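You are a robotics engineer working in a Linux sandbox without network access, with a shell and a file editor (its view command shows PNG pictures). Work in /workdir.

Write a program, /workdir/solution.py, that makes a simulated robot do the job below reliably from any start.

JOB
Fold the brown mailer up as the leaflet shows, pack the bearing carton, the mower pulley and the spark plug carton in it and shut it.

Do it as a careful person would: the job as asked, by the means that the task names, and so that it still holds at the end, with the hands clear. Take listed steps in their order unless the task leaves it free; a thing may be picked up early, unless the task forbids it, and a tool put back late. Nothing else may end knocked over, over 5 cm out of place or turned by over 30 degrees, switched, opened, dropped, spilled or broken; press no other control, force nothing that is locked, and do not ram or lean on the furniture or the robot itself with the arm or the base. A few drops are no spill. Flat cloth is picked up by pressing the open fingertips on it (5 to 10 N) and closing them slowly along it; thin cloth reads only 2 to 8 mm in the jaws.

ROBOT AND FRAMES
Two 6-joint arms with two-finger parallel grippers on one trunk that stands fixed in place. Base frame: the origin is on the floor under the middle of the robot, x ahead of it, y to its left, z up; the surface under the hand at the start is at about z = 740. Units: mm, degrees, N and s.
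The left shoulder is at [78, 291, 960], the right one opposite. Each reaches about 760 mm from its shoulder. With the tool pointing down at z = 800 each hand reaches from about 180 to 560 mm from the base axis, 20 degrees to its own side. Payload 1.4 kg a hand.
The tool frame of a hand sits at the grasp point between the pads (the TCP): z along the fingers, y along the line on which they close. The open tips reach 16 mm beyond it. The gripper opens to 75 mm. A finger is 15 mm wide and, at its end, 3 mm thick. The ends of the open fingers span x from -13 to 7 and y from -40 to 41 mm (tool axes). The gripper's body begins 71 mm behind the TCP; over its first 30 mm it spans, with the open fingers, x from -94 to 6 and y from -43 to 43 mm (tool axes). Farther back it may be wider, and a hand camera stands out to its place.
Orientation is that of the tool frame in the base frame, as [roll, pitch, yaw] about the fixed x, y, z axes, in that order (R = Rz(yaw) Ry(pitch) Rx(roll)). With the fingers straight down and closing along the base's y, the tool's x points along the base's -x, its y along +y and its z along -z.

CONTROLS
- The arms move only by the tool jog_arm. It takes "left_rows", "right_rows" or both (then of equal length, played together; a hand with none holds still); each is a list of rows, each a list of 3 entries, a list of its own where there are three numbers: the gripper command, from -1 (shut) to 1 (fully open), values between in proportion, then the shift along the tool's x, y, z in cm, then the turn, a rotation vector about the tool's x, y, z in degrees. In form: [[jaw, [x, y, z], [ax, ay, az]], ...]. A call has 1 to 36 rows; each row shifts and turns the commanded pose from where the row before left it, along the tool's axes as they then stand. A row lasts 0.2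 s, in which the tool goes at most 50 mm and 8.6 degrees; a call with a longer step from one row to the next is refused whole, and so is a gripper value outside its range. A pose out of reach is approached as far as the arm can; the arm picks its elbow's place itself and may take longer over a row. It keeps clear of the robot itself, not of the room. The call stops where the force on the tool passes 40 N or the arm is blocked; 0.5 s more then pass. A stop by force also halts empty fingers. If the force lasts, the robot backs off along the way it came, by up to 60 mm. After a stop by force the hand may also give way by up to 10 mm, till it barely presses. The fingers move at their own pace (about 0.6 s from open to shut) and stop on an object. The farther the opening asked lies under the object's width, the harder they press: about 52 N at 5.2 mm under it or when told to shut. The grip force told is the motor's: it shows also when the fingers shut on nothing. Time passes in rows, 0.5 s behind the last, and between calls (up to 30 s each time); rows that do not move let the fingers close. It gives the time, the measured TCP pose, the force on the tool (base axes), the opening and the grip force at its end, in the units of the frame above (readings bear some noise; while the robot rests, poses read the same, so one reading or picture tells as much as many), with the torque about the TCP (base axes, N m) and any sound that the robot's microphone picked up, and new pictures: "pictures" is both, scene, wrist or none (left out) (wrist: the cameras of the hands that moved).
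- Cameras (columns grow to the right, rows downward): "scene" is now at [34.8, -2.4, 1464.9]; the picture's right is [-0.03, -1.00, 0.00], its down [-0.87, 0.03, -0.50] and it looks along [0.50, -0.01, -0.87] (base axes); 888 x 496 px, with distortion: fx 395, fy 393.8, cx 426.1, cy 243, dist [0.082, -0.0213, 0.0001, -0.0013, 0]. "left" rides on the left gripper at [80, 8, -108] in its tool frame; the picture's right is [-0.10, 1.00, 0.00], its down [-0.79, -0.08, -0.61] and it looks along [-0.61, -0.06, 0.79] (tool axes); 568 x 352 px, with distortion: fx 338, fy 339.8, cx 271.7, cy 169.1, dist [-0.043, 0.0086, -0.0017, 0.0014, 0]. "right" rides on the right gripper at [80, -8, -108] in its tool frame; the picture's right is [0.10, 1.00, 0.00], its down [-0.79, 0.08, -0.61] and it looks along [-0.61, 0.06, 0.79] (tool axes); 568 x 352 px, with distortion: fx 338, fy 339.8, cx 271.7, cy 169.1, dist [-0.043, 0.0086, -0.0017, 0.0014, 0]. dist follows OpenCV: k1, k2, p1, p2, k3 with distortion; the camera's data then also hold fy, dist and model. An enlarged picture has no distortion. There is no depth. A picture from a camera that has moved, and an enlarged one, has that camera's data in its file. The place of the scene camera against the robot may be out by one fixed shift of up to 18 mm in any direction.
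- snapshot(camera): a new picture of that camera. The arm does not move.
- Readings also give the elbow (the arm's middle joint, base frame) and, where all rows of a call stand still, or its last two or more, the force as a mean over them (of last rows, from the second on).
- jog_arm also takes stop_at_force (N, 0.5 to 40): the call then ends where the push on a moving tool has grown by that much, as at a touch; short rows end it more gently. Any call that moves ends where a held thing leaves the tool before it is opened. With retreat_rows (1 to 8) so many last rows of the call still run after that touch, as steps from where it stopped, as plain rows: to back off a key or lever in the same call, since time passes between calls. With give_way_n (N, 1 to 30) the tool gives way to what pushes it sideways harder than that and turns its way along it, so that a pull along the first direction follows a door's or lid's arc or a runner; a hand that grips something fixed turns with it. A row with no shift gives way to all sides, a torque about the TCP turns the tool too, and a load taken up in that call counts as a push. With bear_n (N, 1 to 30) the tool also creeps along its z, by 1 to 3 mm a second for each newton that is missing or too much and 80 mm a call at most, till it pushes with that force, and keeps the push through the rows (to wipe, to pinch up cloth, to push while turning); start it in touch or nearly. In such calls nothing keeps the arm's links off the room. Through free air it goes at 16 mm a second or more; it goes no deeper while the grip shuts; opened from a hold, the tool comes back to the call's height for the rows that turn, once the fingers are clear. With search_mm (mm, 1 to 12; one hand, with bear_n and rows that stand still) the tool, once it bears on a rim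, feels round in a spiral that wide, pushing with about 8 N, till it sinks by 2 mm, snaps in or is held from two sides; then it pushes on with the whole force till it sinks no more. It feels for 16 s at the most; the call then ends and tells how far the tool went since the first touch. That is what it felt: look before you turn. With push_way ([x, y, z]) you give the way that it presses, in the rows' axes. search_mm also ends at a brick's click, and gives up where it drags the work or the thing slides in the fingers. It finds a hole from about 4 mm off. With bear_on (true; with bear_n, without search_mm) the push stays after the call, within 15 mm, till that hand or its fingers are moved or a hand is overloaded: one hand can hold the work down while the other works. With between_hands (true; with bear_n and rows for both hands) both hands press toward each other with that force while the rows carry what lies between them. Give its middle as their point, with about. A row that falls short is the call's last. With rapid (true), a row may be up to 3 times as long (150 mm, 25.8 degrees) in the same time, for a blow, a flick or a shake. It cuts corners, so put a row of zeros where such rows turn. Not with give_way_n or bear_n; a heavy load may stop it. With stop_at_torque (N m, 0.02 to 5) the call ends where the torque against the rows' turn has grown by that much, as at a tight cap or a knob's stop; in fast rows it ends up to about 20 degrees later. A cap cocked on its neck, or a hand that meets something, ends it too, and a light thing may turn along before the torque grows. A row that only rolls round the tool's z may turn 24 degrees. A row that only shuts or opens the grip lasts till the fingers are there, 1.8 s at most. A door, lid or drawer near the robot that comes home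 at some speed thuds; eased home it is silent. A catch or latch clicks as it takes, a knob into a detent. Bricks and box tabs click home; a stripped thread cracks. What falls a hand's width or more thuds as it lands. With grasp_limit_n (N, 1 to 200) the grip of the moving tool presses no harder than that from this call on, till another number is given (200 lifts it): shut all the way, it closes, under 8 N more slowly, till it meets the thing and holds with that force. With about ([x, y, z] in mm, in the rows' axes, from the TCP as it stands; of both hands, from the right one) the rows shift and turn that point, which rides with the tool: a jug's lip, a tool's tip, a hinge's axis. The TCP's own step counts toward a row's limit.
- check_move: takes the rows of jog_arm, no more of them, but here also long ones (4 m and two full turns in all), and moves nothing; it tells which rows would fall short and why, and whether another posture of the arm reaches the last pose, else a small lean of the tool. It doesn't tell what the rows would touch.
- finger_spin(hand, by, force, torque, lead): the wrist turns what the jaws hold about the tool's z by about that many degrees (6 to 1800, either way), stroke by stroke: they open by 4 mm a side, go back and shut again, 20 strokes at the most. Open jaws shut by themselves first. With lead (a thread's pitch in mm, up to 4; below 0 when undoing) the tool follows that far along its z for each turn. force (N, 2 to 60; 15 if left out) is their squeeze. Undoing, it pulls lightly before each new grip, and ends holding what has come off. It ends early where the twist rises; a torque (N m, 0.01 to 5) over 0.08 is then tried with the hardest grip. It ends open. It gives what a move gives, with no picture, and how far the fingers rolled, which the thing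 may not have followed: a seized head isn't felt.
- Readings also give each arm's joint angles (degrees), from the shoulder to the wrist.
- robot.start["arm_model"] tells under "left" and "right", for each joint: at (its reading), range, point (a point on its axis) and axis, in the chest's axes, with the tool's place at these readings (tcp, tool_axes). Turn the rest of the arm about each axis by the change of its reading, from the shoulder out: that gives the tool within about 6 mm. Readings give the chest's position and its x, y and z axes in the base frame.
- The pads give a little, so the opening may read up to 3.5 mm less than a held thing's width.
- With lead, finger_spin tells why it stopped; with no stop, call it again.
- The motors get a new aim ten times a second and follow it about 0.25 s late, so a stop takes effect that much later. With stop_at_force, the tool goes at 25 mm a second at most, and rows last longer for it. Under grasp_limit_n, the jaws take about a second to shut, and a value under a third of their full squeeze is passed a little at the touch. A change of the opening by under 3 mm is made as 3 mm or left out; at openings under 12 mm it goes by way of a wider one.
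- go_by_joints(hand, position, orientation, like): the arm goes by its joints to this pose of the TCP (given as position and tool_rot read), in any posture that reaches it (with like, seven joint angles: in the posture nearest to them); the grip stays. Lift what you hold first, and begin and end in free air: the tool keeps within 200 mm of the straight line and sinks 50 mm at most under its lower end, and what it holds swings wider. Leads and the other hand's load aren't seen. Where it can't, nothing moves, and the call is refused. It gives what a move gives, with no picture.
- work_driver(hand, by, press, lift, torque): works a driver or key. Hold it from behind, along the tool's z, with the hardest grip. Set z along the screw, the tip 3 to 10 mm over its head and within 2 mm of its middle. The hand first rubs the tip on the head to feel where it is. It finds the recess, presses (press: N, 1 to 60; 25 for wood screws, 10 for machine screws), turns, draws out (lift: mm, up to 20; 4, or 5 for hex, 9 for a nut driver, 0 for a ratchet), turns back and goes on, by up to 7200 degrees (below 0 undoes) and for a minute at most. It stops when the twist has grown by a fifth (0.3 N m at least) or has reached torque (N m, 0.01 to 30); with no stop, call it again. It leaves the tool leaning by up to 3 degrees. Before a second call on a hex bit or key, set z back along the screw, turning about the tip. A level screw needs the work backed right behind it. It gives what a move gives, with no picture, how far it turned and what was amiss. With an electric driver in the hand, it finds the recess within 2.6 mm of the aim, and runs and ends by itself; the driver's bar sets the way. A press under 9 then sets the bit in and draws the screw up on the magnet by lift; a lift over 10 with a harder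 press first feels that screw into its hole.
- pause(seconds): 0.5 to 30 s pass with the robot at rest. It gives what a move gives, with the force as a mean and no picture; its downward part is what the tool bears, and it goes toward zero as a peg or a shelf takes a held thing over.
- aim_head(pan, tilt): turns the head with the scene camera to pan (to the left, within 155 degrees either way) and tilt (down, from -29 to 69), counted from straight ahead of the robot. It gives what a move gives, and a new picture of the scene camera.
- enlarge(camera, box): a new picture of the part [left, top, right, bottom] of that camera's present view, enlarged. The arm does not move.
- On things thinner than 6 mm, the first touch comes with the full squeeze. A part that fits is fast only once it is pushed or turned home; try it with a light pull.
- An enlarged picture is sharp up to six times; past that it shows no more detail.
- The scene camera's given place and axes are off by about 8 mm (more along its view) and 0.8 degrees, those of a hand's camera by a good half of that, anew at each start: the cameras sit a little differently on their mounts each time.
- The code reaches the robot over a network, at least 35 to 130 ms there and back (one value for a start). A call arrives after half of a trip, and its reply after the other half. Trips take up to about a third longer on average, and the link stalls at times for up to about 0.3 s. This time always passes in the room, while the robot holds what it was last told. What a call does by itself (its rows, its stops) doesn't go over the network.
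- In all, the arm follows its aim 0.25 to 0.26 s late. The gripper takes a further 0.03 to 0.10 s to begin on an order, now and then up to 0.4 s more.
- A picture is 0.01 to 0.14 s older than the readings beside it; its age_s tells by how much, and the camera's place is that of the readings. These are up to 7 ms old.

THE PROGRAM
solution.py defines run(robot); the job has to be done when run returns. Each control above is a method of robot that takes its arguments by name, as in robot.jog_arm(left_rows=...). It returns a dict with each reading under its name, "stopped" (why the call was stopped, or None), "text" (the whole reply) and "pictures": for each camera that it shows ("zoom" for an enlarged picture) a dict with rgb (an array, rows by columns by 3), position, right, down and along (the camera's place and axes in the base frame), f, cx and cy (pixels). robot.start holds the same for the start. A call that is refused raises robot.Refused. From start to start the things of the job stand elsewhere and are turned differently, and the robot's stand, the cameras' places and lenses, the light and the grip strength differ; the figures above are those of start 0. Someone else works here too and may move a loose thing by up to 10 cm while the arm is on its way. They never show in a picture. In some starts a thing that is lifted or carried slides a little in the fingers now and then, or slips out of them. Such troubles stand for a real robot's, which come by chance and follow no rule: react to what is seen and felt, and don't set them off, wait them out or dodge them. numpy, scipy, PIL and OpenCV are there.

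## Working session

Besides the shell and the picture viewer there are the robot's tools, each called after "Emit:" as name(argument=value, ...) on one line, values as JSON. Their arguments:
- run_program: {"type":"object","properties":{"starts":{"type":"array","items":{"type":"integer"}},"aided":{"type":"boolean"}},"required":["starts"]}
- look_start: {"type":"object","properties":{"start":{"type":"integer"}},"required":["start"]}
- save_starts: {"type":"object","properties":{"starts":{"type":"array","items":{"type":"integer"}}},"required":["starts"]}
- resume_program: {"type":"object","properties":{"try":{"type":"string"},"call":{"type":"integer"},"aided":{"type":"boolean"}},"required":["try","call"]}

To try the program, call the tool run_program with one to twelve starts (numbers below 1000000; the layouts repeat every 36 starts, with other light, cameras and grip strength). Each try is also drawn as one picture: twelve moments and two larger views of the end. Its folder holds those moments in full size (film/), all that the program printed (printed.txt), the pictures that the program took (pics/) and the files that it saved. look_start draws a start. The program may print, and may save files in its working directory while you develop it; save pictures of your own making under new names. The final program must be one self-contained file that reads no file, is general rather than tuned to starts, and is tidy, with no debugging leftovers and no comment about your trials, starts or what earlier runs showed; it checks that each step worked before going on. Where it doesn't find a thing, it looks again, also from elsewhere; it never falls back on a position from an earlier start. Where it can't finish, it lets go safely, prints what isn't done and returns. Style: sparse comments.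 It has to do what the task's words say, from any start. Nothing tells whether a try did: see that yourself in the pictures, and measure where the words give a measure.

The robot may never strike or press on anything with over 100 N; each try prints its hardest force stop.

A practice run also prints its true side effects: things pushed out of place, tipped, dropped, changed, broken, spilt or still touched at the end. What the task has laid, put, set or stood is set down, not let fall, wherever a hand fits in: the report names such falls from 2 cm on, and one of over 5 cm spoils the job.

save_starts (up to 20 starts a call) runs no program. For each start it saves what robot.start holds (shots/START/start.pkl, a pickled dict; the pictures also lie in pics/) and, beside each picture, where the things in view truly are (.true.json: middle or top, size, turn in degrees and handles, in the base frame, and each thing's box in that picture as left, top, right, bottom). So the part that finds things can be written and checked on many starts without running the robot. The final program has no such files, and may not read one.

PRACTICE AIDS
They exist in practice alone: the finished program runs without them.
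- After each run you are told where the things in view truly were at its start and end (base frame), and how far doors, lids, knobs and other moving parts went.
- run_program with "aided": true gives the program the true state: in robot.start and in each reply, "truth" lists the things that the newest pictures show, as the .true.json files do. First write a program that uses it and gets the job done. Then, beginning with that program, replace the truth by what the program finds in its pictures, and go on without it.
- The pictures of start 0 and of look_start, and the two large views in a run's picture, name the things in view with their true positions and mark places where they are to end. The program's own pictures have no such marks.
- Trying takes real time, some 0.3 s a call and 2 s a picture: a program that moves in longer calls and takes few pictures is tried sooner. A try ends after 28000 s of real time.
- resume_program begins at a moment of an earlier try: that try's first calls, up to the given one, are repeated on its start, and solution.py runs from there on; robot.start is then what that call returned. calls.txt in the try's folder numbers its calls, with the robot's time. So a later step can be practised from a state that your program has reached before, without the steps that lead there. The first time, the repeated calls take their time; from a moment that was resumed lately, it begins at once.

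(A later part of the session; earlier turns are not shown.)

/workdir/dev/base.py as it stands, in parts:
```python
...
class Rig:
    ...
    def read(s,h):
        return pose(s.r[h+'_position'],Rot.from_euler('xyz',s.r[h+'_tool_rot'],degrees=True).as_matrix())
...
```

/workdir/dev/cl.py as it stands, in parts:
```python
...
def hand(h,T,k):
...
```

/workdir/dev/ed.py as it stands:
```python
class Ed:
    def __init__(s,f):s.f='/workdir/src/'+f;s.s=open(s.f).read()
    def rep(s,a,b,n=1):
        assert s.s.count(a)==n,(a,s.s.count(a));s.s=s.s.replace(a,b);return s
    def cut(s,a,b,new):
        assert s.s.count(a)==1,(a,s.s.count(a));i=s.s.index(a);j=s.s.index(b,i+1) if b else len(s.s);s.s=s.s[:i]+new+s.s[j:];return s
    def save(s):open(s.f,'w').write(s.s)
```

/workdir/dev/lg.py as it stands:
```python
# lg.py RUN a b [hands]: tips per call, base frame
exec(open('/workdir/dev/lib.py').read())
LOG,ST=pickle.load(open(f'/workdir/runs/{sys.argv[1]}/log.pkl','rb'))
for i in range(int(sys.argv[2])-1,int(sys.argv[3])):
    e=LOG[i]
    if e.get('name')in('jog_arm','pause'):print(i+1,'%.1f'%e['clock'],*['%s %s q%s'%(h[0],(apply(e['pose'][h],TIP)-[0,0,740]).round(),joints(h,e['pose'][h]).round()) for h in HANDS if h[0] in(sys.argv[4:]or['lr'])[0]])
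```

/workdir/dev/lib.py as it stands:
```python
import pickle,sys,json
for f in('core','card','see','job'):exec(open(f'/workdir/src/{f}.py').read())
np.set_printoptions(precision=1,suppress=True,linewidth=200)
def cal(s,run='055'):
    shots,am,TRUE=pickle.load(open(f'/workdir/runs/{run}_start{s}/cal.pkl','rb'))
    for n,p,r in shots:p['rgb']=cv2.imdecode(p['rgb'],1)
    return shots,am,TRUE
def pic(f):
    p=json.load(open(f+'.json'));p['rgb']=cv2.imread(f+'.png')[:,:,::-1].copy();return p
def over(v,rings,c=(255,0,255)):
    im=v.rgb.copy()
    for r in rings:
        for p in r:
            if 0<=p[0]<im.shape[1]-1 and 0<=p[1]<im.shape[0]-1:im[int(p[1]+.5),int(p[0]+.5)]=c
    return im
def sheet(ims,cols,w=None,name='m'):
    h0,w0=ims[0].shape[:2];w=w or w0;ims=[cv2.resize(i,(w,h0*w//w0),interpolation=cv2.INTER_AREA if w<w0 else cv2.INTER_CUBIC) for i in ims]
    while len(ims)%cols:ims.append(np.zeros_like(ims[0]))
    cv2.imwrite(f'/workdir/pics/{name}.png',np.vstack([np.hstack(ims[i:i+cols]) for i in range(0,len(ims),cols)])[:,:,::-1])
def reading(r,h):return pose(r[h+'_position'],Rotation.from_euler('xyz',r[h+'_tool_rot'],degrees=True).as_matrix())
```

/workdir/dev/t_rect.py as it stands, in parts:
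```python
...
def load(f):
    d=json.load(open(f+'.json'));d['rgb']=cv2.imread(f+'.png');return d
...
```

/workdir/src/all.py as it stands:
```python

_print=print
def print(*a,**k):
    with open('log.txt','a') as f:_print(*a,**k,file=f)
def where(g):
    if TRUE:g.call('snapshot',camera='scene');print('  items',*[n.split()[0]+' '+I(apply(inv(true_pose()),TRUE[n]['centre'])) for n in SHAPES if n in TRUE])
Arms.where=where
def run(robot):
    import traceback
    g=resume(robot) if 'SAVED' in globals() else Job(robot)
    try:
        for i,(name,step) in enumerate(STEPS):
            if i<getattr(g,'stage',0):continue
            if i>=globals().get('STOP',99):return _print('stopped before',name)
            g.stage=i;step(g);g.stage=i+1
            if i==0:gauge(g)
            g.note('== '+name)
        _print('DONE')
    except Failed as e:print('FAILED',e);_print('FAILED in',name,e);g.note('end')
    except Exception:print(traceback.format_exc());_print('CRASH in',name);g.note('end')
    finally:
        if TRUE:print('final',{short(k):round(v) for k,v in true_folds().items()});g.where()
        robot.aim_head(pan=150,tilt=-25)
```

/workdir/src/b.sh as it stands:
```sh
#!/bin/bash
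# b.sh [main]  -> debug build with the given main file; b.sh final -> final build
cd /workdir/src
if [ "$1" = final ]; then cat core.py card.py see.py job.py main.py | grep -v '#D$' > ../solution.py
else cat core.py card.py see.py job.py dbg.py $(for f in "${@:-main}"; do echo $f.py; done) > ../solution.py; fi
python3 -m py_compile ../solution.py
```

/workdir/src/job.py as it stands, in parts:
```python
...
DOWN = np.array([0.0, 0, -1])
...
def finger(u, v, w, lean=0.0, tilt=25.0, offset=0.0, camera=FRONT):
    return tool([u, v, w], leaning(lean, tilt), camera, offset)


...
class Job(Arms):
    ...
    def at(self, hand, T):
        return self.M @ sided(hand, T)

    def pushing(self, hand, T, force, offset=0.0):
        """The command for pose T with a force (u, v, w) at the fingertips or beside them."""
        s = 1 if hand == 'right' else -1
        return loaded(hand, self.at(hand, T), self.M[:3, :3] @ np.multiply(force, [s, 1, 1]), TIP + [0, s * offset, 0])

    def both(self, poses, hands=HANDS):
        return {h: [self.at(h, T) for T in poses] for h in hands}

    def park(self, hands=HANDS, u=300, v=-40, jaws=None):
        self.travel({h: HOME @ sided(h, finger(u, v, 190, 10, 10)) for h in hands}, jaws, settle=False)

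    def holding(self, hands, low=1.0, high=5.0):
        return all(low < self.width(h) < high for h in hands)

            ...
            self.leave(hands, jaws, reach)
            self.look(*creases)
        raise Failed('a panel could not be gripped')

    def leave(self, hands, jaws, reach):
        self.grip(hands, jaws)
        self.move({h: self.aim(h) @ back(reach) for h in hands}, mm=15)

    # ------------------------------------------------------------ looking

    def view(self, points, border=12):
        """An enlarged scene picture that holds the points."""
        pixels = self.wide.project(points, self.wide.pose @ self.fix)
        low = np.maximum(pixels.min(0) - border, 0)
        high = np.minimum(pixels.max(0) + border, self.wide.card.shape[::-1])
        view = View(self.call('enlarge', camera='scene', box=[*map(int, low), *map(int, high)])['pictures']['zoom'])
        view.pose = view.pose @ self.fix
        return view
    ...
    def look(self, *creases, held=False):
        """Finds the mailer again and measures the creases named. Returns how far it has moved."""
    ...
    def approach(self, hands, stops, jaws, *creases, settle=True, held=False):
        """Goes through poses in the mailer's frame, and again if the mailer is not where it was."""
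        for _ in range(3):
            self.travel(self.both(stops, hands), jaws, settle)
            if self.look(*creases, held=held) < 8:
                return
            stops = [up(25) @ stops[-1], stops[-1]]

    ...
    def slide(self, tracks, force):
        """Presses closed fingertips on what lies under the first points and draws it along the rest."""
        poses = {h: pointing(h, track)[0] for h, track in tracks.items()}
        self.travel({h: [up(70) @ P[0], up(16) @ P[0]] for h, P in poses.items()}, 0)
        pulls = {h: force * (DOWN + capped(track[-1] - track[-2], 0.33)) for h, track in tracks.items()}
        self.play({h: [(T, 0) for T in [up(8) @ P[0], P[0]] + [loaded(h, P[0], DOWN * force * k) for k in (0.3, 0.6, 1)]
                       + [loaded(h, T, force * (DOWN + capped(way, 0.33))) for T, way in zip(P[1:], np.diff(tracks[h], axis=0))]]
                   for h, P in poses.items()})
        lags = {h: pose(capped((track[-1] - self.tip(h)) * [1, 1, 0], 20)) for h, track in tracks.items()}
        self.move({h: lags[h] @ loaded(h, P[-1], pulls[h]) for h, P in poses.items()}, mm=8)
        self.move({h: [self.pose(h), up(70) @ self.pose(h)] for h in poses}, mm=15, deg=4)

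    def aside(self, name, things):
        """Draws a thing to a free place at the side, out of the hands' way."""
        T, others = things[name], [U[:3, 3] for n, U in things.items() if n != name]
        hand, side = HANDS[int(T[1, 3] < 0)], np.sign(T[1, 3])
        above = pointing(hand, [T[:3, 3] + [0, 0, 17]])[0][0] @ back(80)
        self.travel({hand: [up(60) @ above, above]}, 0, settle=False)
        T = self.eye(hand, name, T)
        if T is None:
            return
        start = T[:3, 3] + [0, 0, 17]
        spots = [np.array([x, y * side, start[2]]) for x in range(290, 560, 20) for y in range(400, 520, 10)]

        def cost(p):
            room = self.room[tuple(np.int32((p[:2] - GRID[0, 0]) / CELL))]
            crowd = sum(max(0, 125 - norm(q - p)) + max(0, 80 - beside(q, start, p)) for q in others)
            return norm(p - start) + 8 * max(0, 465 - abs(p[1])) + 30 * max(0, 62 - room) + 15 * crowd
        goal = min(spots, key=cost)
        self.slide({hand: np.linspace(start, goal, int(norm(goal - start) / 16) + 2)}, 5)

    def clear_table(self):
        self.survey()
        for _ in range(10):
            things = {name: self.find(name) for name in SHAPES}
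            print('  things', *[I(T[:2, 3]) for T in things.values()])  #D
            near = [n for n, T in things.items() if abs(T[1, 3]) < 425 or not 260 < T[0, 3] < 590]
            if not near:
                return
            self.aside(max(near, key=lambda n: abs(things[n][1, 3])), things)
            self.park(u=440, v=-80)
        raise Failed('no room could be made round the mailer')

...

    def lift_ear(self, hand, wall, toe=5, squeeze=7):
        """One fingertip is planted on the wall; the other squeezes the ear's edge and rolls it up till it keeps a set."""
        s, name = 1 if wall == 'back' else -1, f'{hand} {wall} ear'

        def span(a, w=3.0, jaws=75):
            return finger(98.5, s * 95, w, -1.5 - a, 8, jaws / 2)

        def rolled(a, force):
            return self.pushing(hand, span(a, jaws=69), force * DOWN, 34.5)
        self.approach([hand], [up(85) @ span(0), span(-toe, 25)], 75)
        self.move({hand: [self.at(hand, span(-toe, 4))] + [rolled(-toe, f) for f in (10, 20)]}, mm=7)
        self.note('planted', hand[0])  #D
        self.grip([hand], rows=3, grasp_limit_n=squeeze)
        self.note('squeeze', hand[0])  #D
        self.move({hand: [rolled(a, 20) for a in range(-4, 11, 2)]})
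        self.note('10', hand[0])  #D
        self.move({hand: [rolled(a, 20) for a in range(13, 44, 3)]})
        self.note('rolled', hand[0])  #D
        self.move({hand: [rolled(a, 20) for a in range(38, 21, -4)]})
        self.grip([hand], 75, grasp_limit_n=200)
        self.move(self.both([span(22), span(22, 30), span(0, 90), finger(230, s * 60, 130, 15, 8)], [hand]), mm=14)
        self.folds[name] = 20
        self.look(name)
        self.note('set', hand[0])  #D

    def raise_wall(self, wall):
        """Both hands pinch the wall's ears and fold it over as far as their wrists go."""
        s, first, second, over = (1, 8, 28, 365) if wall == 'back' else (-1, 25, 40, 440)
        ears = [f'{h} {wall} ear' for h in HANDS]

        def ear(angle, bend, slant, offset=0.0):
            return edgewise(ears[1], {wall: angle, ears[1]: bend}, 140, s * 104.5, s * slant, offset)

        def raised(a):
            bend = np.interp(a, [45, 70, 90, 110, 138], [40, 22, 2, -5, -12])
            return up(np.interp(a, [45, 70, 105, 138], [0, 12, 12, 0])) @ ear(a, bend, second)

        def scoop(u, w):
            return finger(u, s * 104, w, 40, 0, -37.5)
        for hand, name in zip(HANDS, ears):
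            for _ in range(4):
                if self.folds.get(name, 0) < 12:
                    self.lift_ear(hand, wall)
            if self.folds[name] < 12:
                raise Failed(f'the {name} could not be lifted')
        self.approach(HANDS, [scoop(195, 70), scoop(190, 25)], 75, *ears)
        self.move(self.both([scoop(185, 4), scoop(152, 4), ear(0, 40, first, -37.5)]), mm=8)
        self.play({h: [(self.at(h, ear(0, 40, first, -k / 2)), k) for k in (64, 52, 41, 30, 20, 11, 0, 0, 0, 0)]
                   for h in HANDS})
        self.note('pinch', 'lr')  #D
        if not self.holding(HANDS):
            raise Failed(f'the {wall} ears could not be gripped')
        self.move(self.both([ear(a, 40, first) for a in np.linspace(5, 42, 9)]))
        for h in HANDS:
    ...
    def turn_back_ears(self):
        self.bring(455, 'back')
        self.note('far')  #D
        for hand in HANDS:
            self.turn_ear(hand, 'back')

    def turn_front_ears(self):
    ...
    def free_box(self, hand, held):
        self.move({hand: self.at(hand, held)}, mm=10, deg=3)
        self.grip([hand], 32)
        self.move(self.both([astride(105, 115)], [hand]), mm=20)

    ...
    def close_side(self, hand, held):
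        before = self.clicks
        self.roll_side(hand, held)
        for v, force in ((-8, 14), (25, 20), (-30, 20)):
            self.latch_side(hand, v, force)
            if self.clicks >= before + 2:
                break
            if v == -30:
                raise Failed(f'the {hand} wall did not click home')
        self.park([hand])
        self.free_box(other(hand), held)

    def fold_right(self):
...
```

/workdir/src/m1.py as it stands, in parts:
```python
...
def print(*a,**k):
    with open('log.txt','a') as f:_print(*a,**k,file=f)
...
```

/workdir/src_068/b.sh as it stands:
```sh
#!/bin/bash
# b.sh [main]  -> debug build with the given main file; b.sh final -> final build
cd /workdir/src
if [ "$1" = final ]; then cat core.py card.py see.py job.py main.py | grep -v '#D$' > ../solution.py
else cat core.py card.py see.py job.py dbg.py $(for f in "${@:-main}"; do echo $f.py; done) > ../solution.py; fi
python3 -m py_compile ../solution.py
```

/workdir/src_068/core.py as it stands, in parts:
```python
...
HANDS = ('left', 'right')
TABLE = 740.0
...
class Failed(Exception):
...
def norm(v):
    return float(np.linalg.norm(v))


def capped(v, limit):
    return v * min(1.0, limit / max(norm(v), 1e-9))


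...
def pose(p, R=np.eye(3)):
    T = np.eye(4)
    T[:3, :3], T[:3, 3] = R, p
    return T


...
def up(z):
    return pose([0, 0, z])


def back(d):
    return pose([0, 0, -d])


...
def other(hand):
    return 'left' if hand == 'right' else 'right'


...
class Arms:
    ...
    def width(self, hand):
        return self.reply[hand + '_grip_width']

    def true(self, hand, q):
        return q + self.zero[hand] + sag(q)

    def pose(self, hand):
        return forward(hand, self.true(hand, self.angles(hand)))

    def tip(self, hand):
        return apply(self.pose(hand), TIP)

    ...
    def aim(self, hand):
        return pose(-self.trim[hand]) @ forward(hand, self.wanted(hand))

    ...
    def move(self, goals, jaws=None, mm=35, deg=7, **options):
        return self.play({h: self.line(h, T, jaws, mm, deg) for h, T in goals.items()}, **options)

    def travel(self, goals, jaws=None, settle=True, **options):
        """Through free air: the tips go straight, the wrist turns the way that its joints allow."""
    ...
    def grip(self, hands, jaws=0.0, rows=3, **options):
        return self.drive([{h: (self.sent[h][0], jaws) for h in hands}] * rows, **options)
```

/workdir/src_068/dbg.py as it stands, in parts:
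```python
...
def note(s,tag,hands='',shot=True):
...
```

```bash
cd /workdir; cat runs/070_start12/log.txt | grep -v spot; cat runs/070_start12/printed.txt; cat src/see.py
```

```text
cal 0.91 [-1.3 -1.3  1.1  0.2 -0.6  2.6] [ 0.5 -1.8  1.2 -2.4 -0.9  1.5] [5.9 0.4 1.9]
== finding the mailer #28 26s (0,0,0,0/0)
  things 707,196 414,368 534,-376
  eye m 0,0 0.76 1.00
  things 707,196 414,368 531,-461
  eye b -5,-1 0.56 0.95
  things 707,196 416,466 531,-461
  eye s -4,1 0.68 0.96
 >> stopped in row 9 (left hand): the force on the tool passed its limit at 40 N (the readings are from after the stop)
  things 707,196 416,466 531,-461
  eye s -3,1 0.70 0.93
  things 708,196 416,466 531,-461
  eye s -4,1 0.70 0.94
  things 707,201 416,466 531,-461
  eye s -4,3 0.69 0.92
  things 708,201 416,466 531,-461
  eye s -4,1 0.69 0.96
  things 708,201 416,466 531,-461
  eye s -3,2 0.70 0.92
  things 701,218 416,466 531,-461
  eye s -2,-13 0.80 0.52
  things 681,244 416,466 531,-461
  eye s -3,0 0.70 0.93
FAILED no room could be made round the mailer
end #145 195s (0,0,0,0/0)
final {'ri': 0, 'rt': 0, 'rbe': 0, 'ro': 0, 'rw': 0, 'lfe': 0, 'rfe': 0, 'li': 0, 'front': 0, 'lo': 0, 'lt': 0, 'lbe': 0, 'back': 0, 'lid': 0, 'tuck': 0, 'lw': 0}
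  items spark -484,-173,9 bearing -408,-289,8 mower 327,290,8
FAILED in making room no room could be made round the mailer
# ---------------------------------------------------------------- sight

CELL = 4.0
GRID = np.stack(np.meshgrid(np.arange(0, 1000, CELL), np.arange(-800, 800, CELL), indexing='ij'), -1)


def ramp(x, low, high):
    return np.clip((x - low) / (high - low), 0, 1)


def sample(image, pixels):
    flat = pixels.reshape(-1, 2).astype(np.float32)
    flat = np.r_[flat, np.zeros((256 - len(flat) % 256, 2), np.float32)].reshape(-1, 256, 2)
    return cv2.remap(image, flat, None, cv2.INTER_LINEAR).ravel()[:pixels.size // 2].reshape(pixels.shape[:-1])


class View:
    """A picture without distortion, its camera, and what each pixel looks like."""

    def __init__(self, picture):
        axes = np.c_[picture['right'], picture['down'], picture['along']]
        self.pose = pose(picture['position'], Rotation.from_matrix(axes).as_matrix())
        self.focus = np.array([picture['f'], picture.get('fy', picture['f'])])
        self.centre = np.array([picture['cx'], picture['cy']])
        K = np.diag([*self.focus, 1.0])
        K[:2, 2] = self.centre
        self.rgb = cv2.undistort(picture['rgb'], K, np.array(picture.get('dist', np.zeros(5)), float))
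        r, g, b = cv2.split(np.log(cv2.GaussianBlur(self.rgb.astype(np.float32), (0, 0), 0.7) + 8))
        # Colours are told by how they differ from the green table's, whatever the light.
        green = (r - g < 0.02) & (g - b > 0.05) & (g > 3.9)
        usual = [np.median(c[green]) for c in (r - g, g - b, g)] if green.sum() > 2000 else [-0.07, 0.19, 4.8]
        red, yellow, light = self.red, self.yellow, self.light = r - g - usual[0], g - b - usual[1], g - usual[2]
        self.golden = ramp(yellow - red, 0.25, 0.4) * ramp(light, -1.2, -0.8)
        self.blue = ramp(yellow, -0.3, -0.45)
        self.pale = np.maximum(ramp(yellow - 0.3 * red, -0.08, -0.14) * ramp(light, -0.8, -0.4),
                               ramp(light, 0.4, 0.55) * ramp(yellow, 0.0, -0.05))
        self.table = ramp(red, 0.2, 0.06) * ramp(yellow, -0.2, -0.1) * ramp(light, -1.7, -1.3) * (1 - self.golden)
        self.card = (ramp(red, 0.06, 0.2) * ramp(yellow - np.maximum(0, 0.6 * red - 0.15), -0.04, 0.05)
                     * ramp(yellow - red, 0.35, 0.25) * ramp(light, -1.4, -1.0))
        self.behind = np.maximum(self.table, ramp(light, 0.2, 0.35) * ramp(yellow, 0.06, 0.0))

    def showing(self, name):
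        """How much each pixel looks like the named thing, and like what lies round it."""
        near_blue = cv2.dilate(cv2.blur(self.blue, (3, 3)), np.ones((int(self.focus[0] / 20),) * 2))
        own = {SPARK: self.golden, BEARING: np.maximum(self.blue, self.pale * near_blue),
               PULLEY: self.pale * (1 - near_blue)}[name]
        return own, np.maximum(self.table, self.card) * (1 - own)

    def project(self, points, camera=None):
        p = apply(inv(self.pose if camera is None else camera), points)
        return p[..., :2] / np.maximum(p[..., 2:], 15) * self.focus + self.centre

    def from_above(self, image):
        return sample(image, self.project(np.dstack([GRID, np.full(GRID.shape[:2], TABLE)])))

    def cast(self, points):
        """Where points seem to lie on the table, in cells of the grid."""
        eye = self.pose[:3, 3]
        return ((eye + (points - eye) * (TABLE - eye[2]) / (points[:, 2:] - eye[2]))[:, :2] - GRID[0, 0])[:, ::-1] / CELL


def dotted(outline, step=5.0):
    corners = np.array(outline, float)
    return np.concatenate([np.linspace(a, b, int(norm(b - a) / step) + 2)[:-1]
                           for a, b in zip(corners, np.roll(corners, -1, 0))])


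def slab(outline, heights, step=5.0):
    dots = dotted(outline, step)
    return np.array([np.c_[dots, np.full(len(dots), w)] for w in heights])


RIMS = {name: slab(panel[3], (0.0, 3.0)) for name, panel in PANELS.items()}
CUTS = np.cumsum([len(ring) for rings in RIMS.values() for ring in rings])[:-1]
CUT_EDGES = {'front': [(-95, -133.2), (95, -133.2)], 'tuck': [(-70, 322.7), (70, 322.7)],
             'front ear': [(112, -131.5), (142, -129.3), (167.3, -115.5)],
             'back ear': [(112, 131.5), (142, 129.3), (167.3, 115.5)], 'wing': [(102, 254.2), (154.6, 235.5)]}


def prism(outline, height):
    rings = slab(outline, np.linspace(0, height, 5), 2.5)
    return rings.reshape(-1, 3), np.arange(1, 5) * rings.shape[1]


def oblong(a, b):
    return [(-a, -b), (a, -b), (a, b), (-a, b)]


SPARK, BEARING, PULLEY = 'spark plug carton', 'bearing carton', 'mower pulley'
SHAPES = {SPARK: prism(oblong(42, 15), 18), BEARING: prism(oblong(27, 27), 16),
          PULLEY: prism([(27 * cosd(a), 27 * sind(a)) for a in range(0, 360, 15)], 16)}
ALIKE = {SPARK: 180, BEARING: 90, PULLEY: 10}


def rims(folds):
    """Dots round both faces of all panels, in the mailer's frame."""
    return np.concatenate([apply(place(name, folds), rings).reshape(-1, 3) for name, rings in RIMS.items()])


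def shadow(dots, cuts, shape):
    mask = np.zeros(shape, np.uint8)
    for ring in np.split(np.int32(np.clip(dots, -5000, 5000) * 8), cuts):
        cv2.fillPoly(mask, [ring], 1, shift=3)
    return mask


def stencil(dots, cuts, band):
    """+1 inside the outline and -1 in a band round it, and the cell of its corner."""
    corner = np.floor(dots.min(0)) - band - 1
    mask = shadow(dots - corner, cuts, tuple(np.int32(dots.max(0) - corner)[::-1] + band + 2))
    wide = cv2.dilate(mask, cv2.getStructuringElement(cv2.MORPH_ELLIPSE, (2 * band + 1,) * 2))
    return np.float32(2.0 * mask - wide), corner


def search(view, above, dots, cuts, start, turns, reach, band=5):
    """The pose near start at which the outline of dots covers most of a map, and how well (up to 1)."""
    best = start, -1.0
    for turn in turns:
        T = start @ pose([0, 0, 0], rz(turn))
        kernel, corner = stencil(view.cast(apply(T, dots)), cuts, band)
        score = cv2.filter2D(above, -1, kernel, anchor=(0, 0), borderType=cv2.BORDER_CONSTANT) / np.abs(kernel).sum()
        shift = GRID - GRID[0, 0] - corner[::-1] * CELL
        score[(np.abs(shift) > reach).any(-1)] = -1
        cell = np.unravel_index(score.argmax(), score.shape)
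        if score[cell] > best[1]:
            best = pose([*shift[cell], 0]) @ T, float(score[cell])
    return best


def match(inner, outer, dots, cuts, reach):
    """Pairs dots on the drawn outline with edges from inner to outer: (which, normals, places, dots in sight)."""
    mask = np.float32(shadow(dots, cuts, inner.shape))
    way = np.concatenate([np.roll(ring, -1, 0) - np.roll(ring, 1, 0) for ring in np.split(dots, cuts)])
    normal = way[:, ::-1] * [1, -1] / (np.linalg.norm(way, axis=1, keepdims=True) + 1e-6)
    side = sample(mask, dots - 1.6 * normal) - sample(mask, dots + 1.6 * normal)
    normal *= np.sign(side)[:, None]
    framed = (dots > 4).all(1) & (dots < np.array(mask.shape[::-1]) - 5).all(1)
    index = np.flatnonzero((np.abs(side) > 0.75) & framed & (sample(mask, dots + 5 * normal) < 0.1))
    steps = np.arange(-reach - 5, reach + 5.1, 0.5)
    line = dots[index, None] + steps[:, None] * normal[index, None]
    a, b = sample(inner, line).cumsum(1), sample(outer, line).cumsum(1)
    score = (a[:, 10:-10] - a[:, :-20] + b[:, 20:] - b[:, 10:-10]) / 20
    best = np.argmax(score - 0.15 * np.abs(steps[10:-10]) / reach, 1)
    good = (score[np.arange(len(index)), best] > 0.68) & (best > 0) & (best < score.shape[1] - 1)
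    places = (dots[index] * normal[index]).sum(1) + steps[10 + best] + 0.25
    in_sight = (a + b)[:, -1] > 0.6 * len(steps)
    return index[good], normal[index][good], places[good], (good | in_sight).sum()


def align(images, draw, cuts, spread, reaches=(24, 16, 10, 6, 4, 3)):
    """The x for which draw(x), dots for each (inner, outer) image, lies on the edges, and the share that does."""
    spread = np.asarray(spread, float)
    x = np.zeros(len(spread))
    for reach in reaches:
        pairs = [match(*image, dots, cuts, reach) for image, dots in zip(images, draw(x))]

        def miss(x):
            return np.concatenate([(dots[i] * n).sum(1) - p for dots, (i, n, p, _) in zip(draw(x), pairs)])
        first = miss(x)
        J = np.array([(miss(x + d) - first) / 0.1 for d in np.eye(len(x)) * 0.1]).T
        step = np.zeros(len(x))
        for soft in reach / np.array([1, 2, 3, 3, 3]):
            weight = 0.1 / (1 + ((first + J @ step) / soft) ** 2) ** 2 / max(soft / 2, 1)
            step = -np.linalg.solve(J.T * weight @ J + np.diag(spread ** -2), J.T * weight @ first + x / spread ** 2)
        x = x + step
    return x, (np.abs(miss(x)) < 2).sum() / max(len(draw(x)[0]) / 20, sum(p[3] for p in pairs))


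def unfold(view, M, folds, creases):
    """Tries each crease through its range for the outline that covers most card and least else."""
    image = cv2.blur(view.card - view.behind, (3, 3))[1::3, 1::3]

    def cover(angles):
        return (image * shadow(view.project(apply(M, rims(angles))) / 3, CUTS, image.shape)).sum()
    for name in creases:
        options = [{**folds, name: a} for a in range(-20, 150, 8)]
        best = max(options, key=cover)
        folds = best if cover(best) > 1.01 * cover(folds) else folds
    return folds


def fluted(view, M, folds, name, angles):
    """The angle at which a panel's cut edge lies best on the dashes of the flutes, and how clear they are."""
    corners = np.array(CUT_EDGES[name.split(' ', 1)[-1] if name.startswith(HANDS) else name], float)
    line = np.concatenate([np.linspace(a, b, int(norm(b - a))) for a, b in zip(corners, corners[1:])])
    line = np.c_[line * [-1 if name.startswith('left') else 1, 1], np.full(len(line), 1.5)]
    pixels = view.project(np.array([apply(M @ place(name, {**folds, name: a}), line) for a in angles]))
    light, card = sample(view.light, pixels), sample(cv2.blur(view.card, (5, 5)), pixels) > 0.25
    dashes = np.minimum(np.abs(light[:, 3:] - light[:, :-3]), 0.5) * card[:, 3:] * card[:, :-3]
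    score = cv2.GaussianBlur(dashes.mean(1)[:, None], (1, 0), 0, sigmaY=1.5)
    return float(angles[score.argmax()]), float(score.max())


def spot(view, name, near=None, reach=130):
    """The likeliest pose of a thing, anywhere or near a pose, and how well it fits."""
    own, around = map(view.from_above, view.showing(name))
    if name == PULLEY:
        # The leaflet and the robot are as pale as the pulley, but much larger.
        disc = cv2.getStructuringElement(cv2.MORPH_ELLIPSE, (25, 25))
        own *= 1 - cv2.morphologyEx(np.uint8(view.from_above(view.table) - own < 0.5), cv2.MORPH_OPEN, disc)
    start, reach = (on_table(440, 0, 0), [330, 600]) if near is None else (near, reach)
    return search(view, own - around, *SHAPES[name], start, range(0, ALIKE[name], 10), reach, 3)


def trace(view, name, T):
    """A thing's pose, made to fit its edges, and the share of them that do."""
    dots, cuts = SHAPES[name]

    def moved(x):
        return T @ pose([*x[:2], 0], rz(x[2]))
    x, share = align([view.showing(name)], lambda x: [view.project(apply(moved(x), dots))], cuts,
                     [10, 10, 10], np.array([8, 6, 4, 3]) * max(1, view.focus[0] / 900))
    return moved(x), share


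def fingertips(views):
    """Pixels of the two open fingertips, which stay dark in all of a hand's pictures."""
    _, labels, stats, _ = cv2.connectedComponentsWithStats(np.uint8(np.max([v.rgb.max(2) for v in views], 0) < 100))
    dark, middle, tips = (stats[:, 4] > 3000)[labels] & (labels > 0), int(views[0].centre[0]), []
    for left in (middle - 135, middle + 30):
        rows, columns = np.nonzero(dark[70:, left:left + 105])
        if not len(rows):
            raise Failed('the hand cameras do not show the fingers')
        top = rows < rows.min() + 3
        tips.append([left + columns[top].mean(), 68.5 + rows[top].mean()])
    return np.array(tips)


def calibrate(scene, shots, M):
    """Fits the flat blank's pose, the scene camera, and each hand's camera and joint offsets to all pictures.

    shots[hand] lists (view, joint readings, tool reading).
    """
    ends, flat, mounts = np.array([[3.3, -39.3, 16], [3.3, 39.3, 16]]), rims({}), {}
    for h in HANDS:
        views = [s[0] for s in shots[h]]
        nominal = inv(shots[h][0][2]) @ views[0].pose
        nominal[:3, 3] = np.mean([(inv(T) @ v.pose)[:3, 3] for v, _, T in shots[h]], 0)
        tips = fingertips(views)
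        fit = least_squares(lambda x: (views[0].project(ends, nominal @ pose(x)) - tips).ravel(), np.zeros(3))
        mounts[h] = nominal @ pose(fit.x)

    def unpack(x):
        hands = {h: (y[:6], pose(y[6:9]) @ about(TIP, rotv(y[9:])) @ mounts[h]) for h, y in zip(HANDS, x[9:].reshape(2, 12))}
        return M @ pose([*x[:2], 0], rz(x[2])), nudge(x[3:9]), hands

    def draw(x):
        blank, fix, hands = unpack(x)
        dots = apply(blank, flat)
        return [scene.project(dots, scene.pose @ fix)] + [
            v.project(dots, forward(h, q + hands[h][0] + sag(q)) @ hands[h][1]) for h in HANDS for v, q, _ in shots[h]]
    views = [scene] + [s[0] for h in HANDS for s in shots[h]]
    spread = [30, 30, 3, 12, 12, 16, 0.8, 0.8, 0.8] + 2 * [1, 1, 1.2, 3, 3, 4, 0.4, 0.4, 0.4, 0.5, 0.5, 0.5]
    x, share = align([(v.card, v.behind) for v in views], draw, CUTS, spread, (50, 40, 30, 20, 12, 8, 5, 4))
    return *unpack(x), share
```

View /workdir/runs/070_start12/film.png

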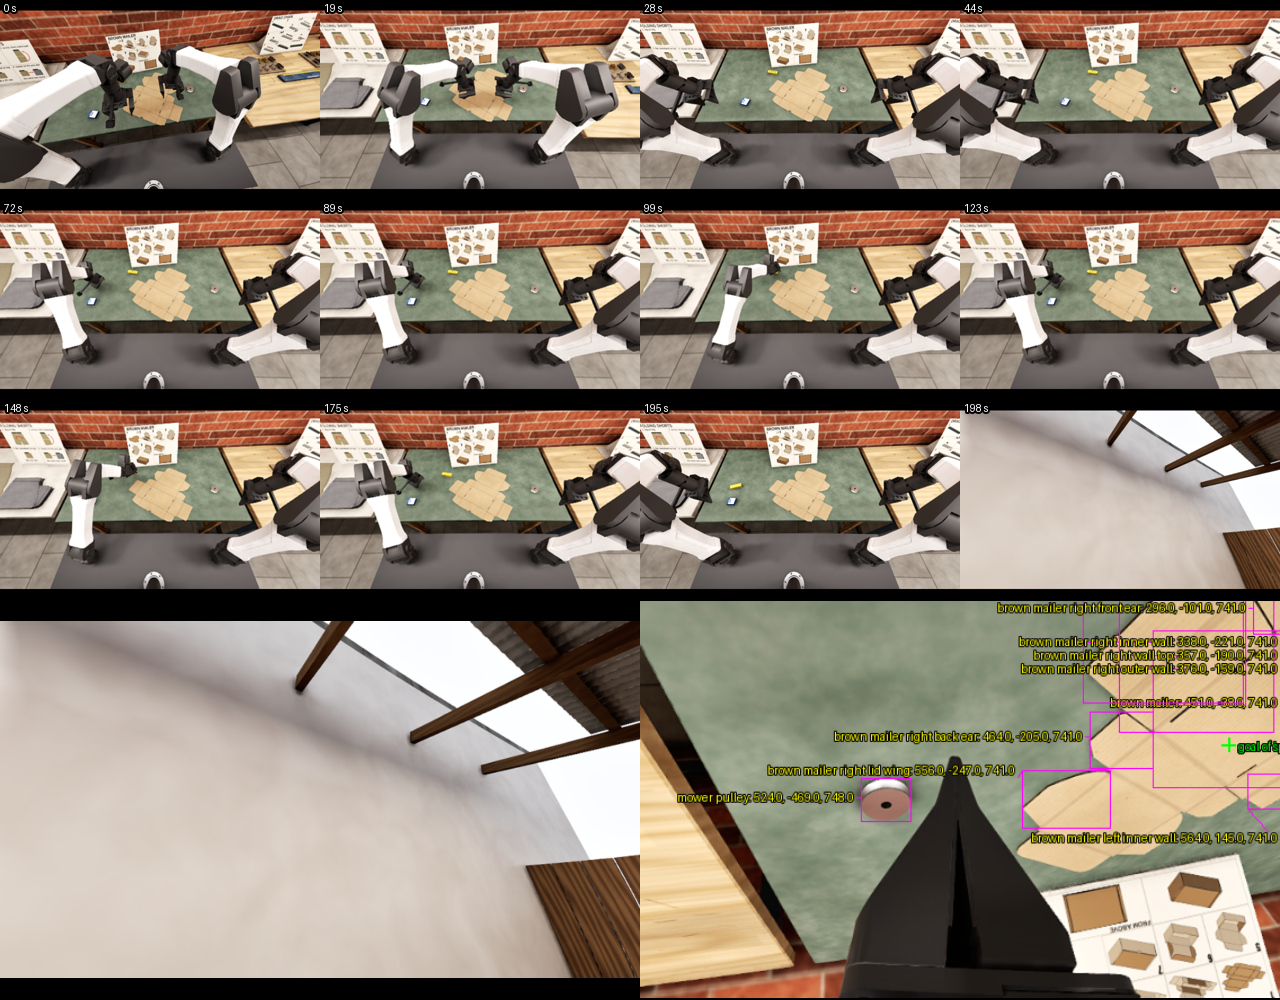

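```bash
cd /workdir; python3 dev/lg.py 070_start12 55 95 l; python3 - <<'E'
import json,glob
for s in range(20):
    t=json.load(open(glob.glob(f'/workdir/shots/{s}/**/000_scene.true.json',recursive=True)[0]))
    t=t if isinstance(t,list) else t.get('things',t)
    print(s,*[(x['name'][:5],[round(a) for a in x['centre'][:2]],round(x['yaw'])) for x in t if x['name'] in('spark plug carton','bearing carton','mower pulley','brown mailer')])
E
```

```text
56 59.8 l [648. 206.  73.] q[ 14.  47.  91.  -7.  94. -53.]
58 61.4 l [704. 197.  35.] q[ 13.  63.  68.   0.  93. -53.]
59 62.1 l [704. 197.  34.] q[ 13.  63.  68.   0.  93. -53.]
60 64.4 l [685. 232.   7.] q[ 11.  63.  73.   0.  94. -52.]
61 72.2 l [536. 460.   1.] q[-15.  48.  94.  12.  89. -47.]
62 73.1 l [527. 474.   1.] q[-17.  48.  93.  14.  89. -47.]
63 75.1 l [521. 472.  63.] q[-17.  41.  89.  28.  89. -47.]
64 77.0 l [301. 442. 194.] q[-34.   9. 101.  68.  77. -33.]
68 80.7 l [644. 206.  69.] q[ 14.  47.  90.  -4.  93. -53.]
70 82.3 l [699. 197.  29.] q[ 13.  63.  68.   2.  93. -53.]
71 83.0 l [703. 196.  32.] q[ 13.  64.  66.   3.  93. -53.]
72 88.6 l [536. 460.   2.] q[-14.  49.  90.  17.  91. -45.]
73 89.9 l [533. 472.   1.] q[-16.  51.  85.  22.  92. -45.]
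74 91.6 l [530. 470.  67.] q[-16.  46.  78.  37.  92. -45.]
75 93.6 l [300. 443. 193.] q[-34.   9. 101.  69.  77. -33.]
79 97.3 l [644. 208.  71.] q[ 14.  46.  91.  -4.  93. -53.]
81 98.9 l [700. 197.  31.] q[ 13.  63.  67.   3.  93. -53.]
82 99.7 l [701. 196.  30.] q[ 13.  64.  67.   3.  93. -53.]
83 100.4 l [703. 197.  31.] q[ 13.  64.  66.   4.  93. -53.]
84 106.0 l [538. 459.   2.] q[-14.  49.  89.  17.  91. -45.]
85 107.2 l [536. 467.   0.] q[-15.  51.  85.  23.  91. -45.]
86 109.1 l [536. 467.  65.] q[-15.  47.  76.  38.  91. -45.]
87 111.1 l [299. 443. 194.] q[-34.   9. 102.  68.  77. -33.]
91 114.8 l [647. 213.  66.] q[ 13.  47.  90.  -4.  93. -53.]
93 116.4 l [699. 205.  28.] q[ 13.  63.  68.   3.  93. -53.]
94 117.1 l [702. 204.  32.] q[ 13.  63.  67.   4.  93. -53.]
95 122.7 l [534. 462.   2.] q[-15.  49.  89.  18.  91. -45.]
0 ('brown', [388, -12], -94) ('beari', [376, 309], 115) ('mower', [463, -324], 122) ('spark', [600, 239], 174)
1 ('brown', [429, 109], 107) ('beari', [343, 512], -20) ('mower', [234, -258], 72) ('spark', [298, 371], 16)
2 ('brown', [371, -79], -80) ('beari', [492, 233], -120) ('mower', [397, -492], -57) ('spark', [383, 245], 13)
3 ('brown', [335, 138], -98) ('beari', [560, 487], 74) ('mower', [289, -176], 104) ('spark', [519, 373], 127)
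4 ('brown', [380, 22], -113) ('beari', [474, 450], 149) ('mower', [439, -238], -97) ('spark', [417, 341], 128)
5 ('brown', [304, -58], -114) ('beari', [290, 401], 100) ('mower', [356, -369], -23) ('spark', [357, 273], -131)
6 ('brown', [278, -77], -84) ('beari', [355, 356], 123) ('mower', [202, -427], -24) ('spark', [456, 193], -27)
7 ('brown', [367, -46], -90) ('beari', [418, 270], 34) ('mower', [452, -342], -23) ('spark', [492, 403], -170)
8 ('brown', [392, 139], -142) ('beari', [384, 350], -32) ('mower', [324, -265], 59) ('spark', [574, 395], -29)
9 ('brown', [414, -40], -116) ('beari', [575, 208], -22) ('mower', [473, -323], -135) ('spark', [521, 380], -83)
10 ('brown', [404, 58], -77) ('beari', [528, 290], -109) ('mower', [612, -262], 143) ('spark', [437, 425], -170)
11 ('brown', [361, -31], -75) ('beari', [323, 301], 91) ('mower', [471, -490], 11) ('spark', [646, 334], -9)
12 ('brown', [451, -38], -122) ('beari', [418, 362], -17) ('mower', [528, -384], -104) ('spark', [711, 186], 78)
13 ('brown', [477, -64], 1) ('beari', [383, 391], 54) ('mower', [388, -251], -158) ('spark', [560, 352], 3)
14 ('brown', [404, 30], -103) ('beari', [528, 395], 25) ('mower', [522, -257], -150) ('spark', [411, 325], 174)
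15 ('brown', [438, 21], -59) ('beari', [467, 273], 169) ('mower', [386, -269], 143) ('spark', [412, 408], 97)
16 ('brown', [355, -42], -92) ('beari', [589, 314], 68) ('mower', [491, -350], 64) ('spark', [554, 194], 170)
17 ('brown', [331, -66], -113) ('beari', [303, 299], 11) ('mower', [298, -400], -26) ('spark', [568, 214], 145)
18 ('brown', [395, 31], -106) ('beari', [647, 210], -154) ('mower', [505, -436], 0) ('spark', [398, 374], 93)
19 ('brown', [328, 70], -69) ('beari', [535, 364], -177) ('mower', [418, -434], 130) ('spark', [281, 415], 180)
```

```bash
cd /workdir; python3 - <<'E'
exec(open('/workdir/dev/ed.py').read())
e=Ed('job.py')
e.cut("    def lift_ear(self","    def raise_wall",'''    def lift_ear(self, hand, wall):
        """One fingertip is planted on the wall; the other squeezes the ear's edge and rolls it up till it keeps a set."""
        s, name = 1 if wall == 'back' else -1, f'{hand} {wall} ear'

        def span(a, w=3.0, jaws=75):
            return finger(98.5, s * 97, w, -1.5 - a, np.interp(a, [5, 45], [8, 28]), jaws / 2)

        def rolled(a, force=20):
            return self.pushing(hand, span(a, jaws=69), force * DOWN, 34.5)
        for toe in (-4.5, -7, -3, -6, -9):
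            self.approach([hand], [up(85) @ span(0), span(toe, 25)], 75)
            self.move({hand: [self.at(hand, span(toe, 4)), rolled(toe, 10), rolled(toe)]}, mm=7)
            self.grip([hand], grasp_limit_n=7)
            self.note('squeeze', hand[0])  #D
            a = toe
            if self.holding([hand], 50, 74):
                a = 24
                self.move({hand: [rolled(x) for x in (*range(-4, 11, 2), *range(13, 47, 3))]})
                self.note('rolled', hand[0])  #D
                self.move({hand: [rolled(x) for x in range(40, 23, -4)]})
                self.folds[name] = 12
                self.grip([hand], 75)
            self.move(self.both([span(a), span(a, 30), span(0, 90)], [hand]), mm=14)
            self.travel(self.both([finger(230, s * 60, 130, 15, 8)], [hand]), 75, settle=False, grasp_limit_n=200)
            self.look(name)
            if self.folds[name] > 8:
                return
        raise Failed(f'the {name} could not be lifted')

''')
e.cut("        for hand, name in zip(HANDS, ears):","        self.approach(HANDS, [scoop","""        for hand in HANDS:
            self.lift_ear(hand, wall)
""")
e.rep("""for k in (0.3, 0.6, 1)]""","""for k in (0.3, 0.6, 1, 1, 1)]""")
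e.rep("""        self.slide({hand: np.linspace(start, goal, int(norm(goal - start) / 16) + 2)}, 5)""",
"""        start -= capped(goal - start, 4)
        self.slide({hand: start + np.linspace(0, 1, int(norm(goal - start) / 12) + 3)[:, None] ** 1.4 * (goal - start)}, 6)""")
e.rep("""        for _ in range(10):
            things =""","""        for _ in range(16):
            things =""")
e.rep("""    # ------------------------------------------------------------ looking
""","""    def let_go(self):
        \"\"\"Stops pushing, sets down what is carried, opens the hands and takes them away.\"\"\"
        self.move({h: self.pose(h) for h in HANDS}, mm=10, deg=3)
        for h in HANDS:
            if self.width(h) > self.jaws[h] + 20:
                self.move({h: up(TABLE + 5 - self.tip(h)[2]) @ self.aim(h)}, mm=8, stop_at_force=15)
            self.grip([h], min(75, self.width(h) + 18), grasp_limit_n=200)
        self.move({h: [self.aim(h) @ back(60), up(80) @ self.aim(h) @ back(60)] for h in HANDS}, mm=15)
        self.park()

    # ------------------------------------------------------------ looking
""")
e.rep("""            if self.clicks >= before + 2:
                break
            if v == -30:
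                raise Failed(f'the {hand} wall did not click home')
        self.park([hand])
        self.free_box(other(hand), held)
""","""            if self.clicks >= before + 2:
                self.park([hand])
                return self.free_box(other(hand), held)
        raise Failed(f'the {hand} wall did not click home')
""")
e.save()
Ed('all.py').rep("        robot.aim_head(pan=150,tilt=-25)\n","").save()
E
src/b.sh main all
```

```text
(no output)
```

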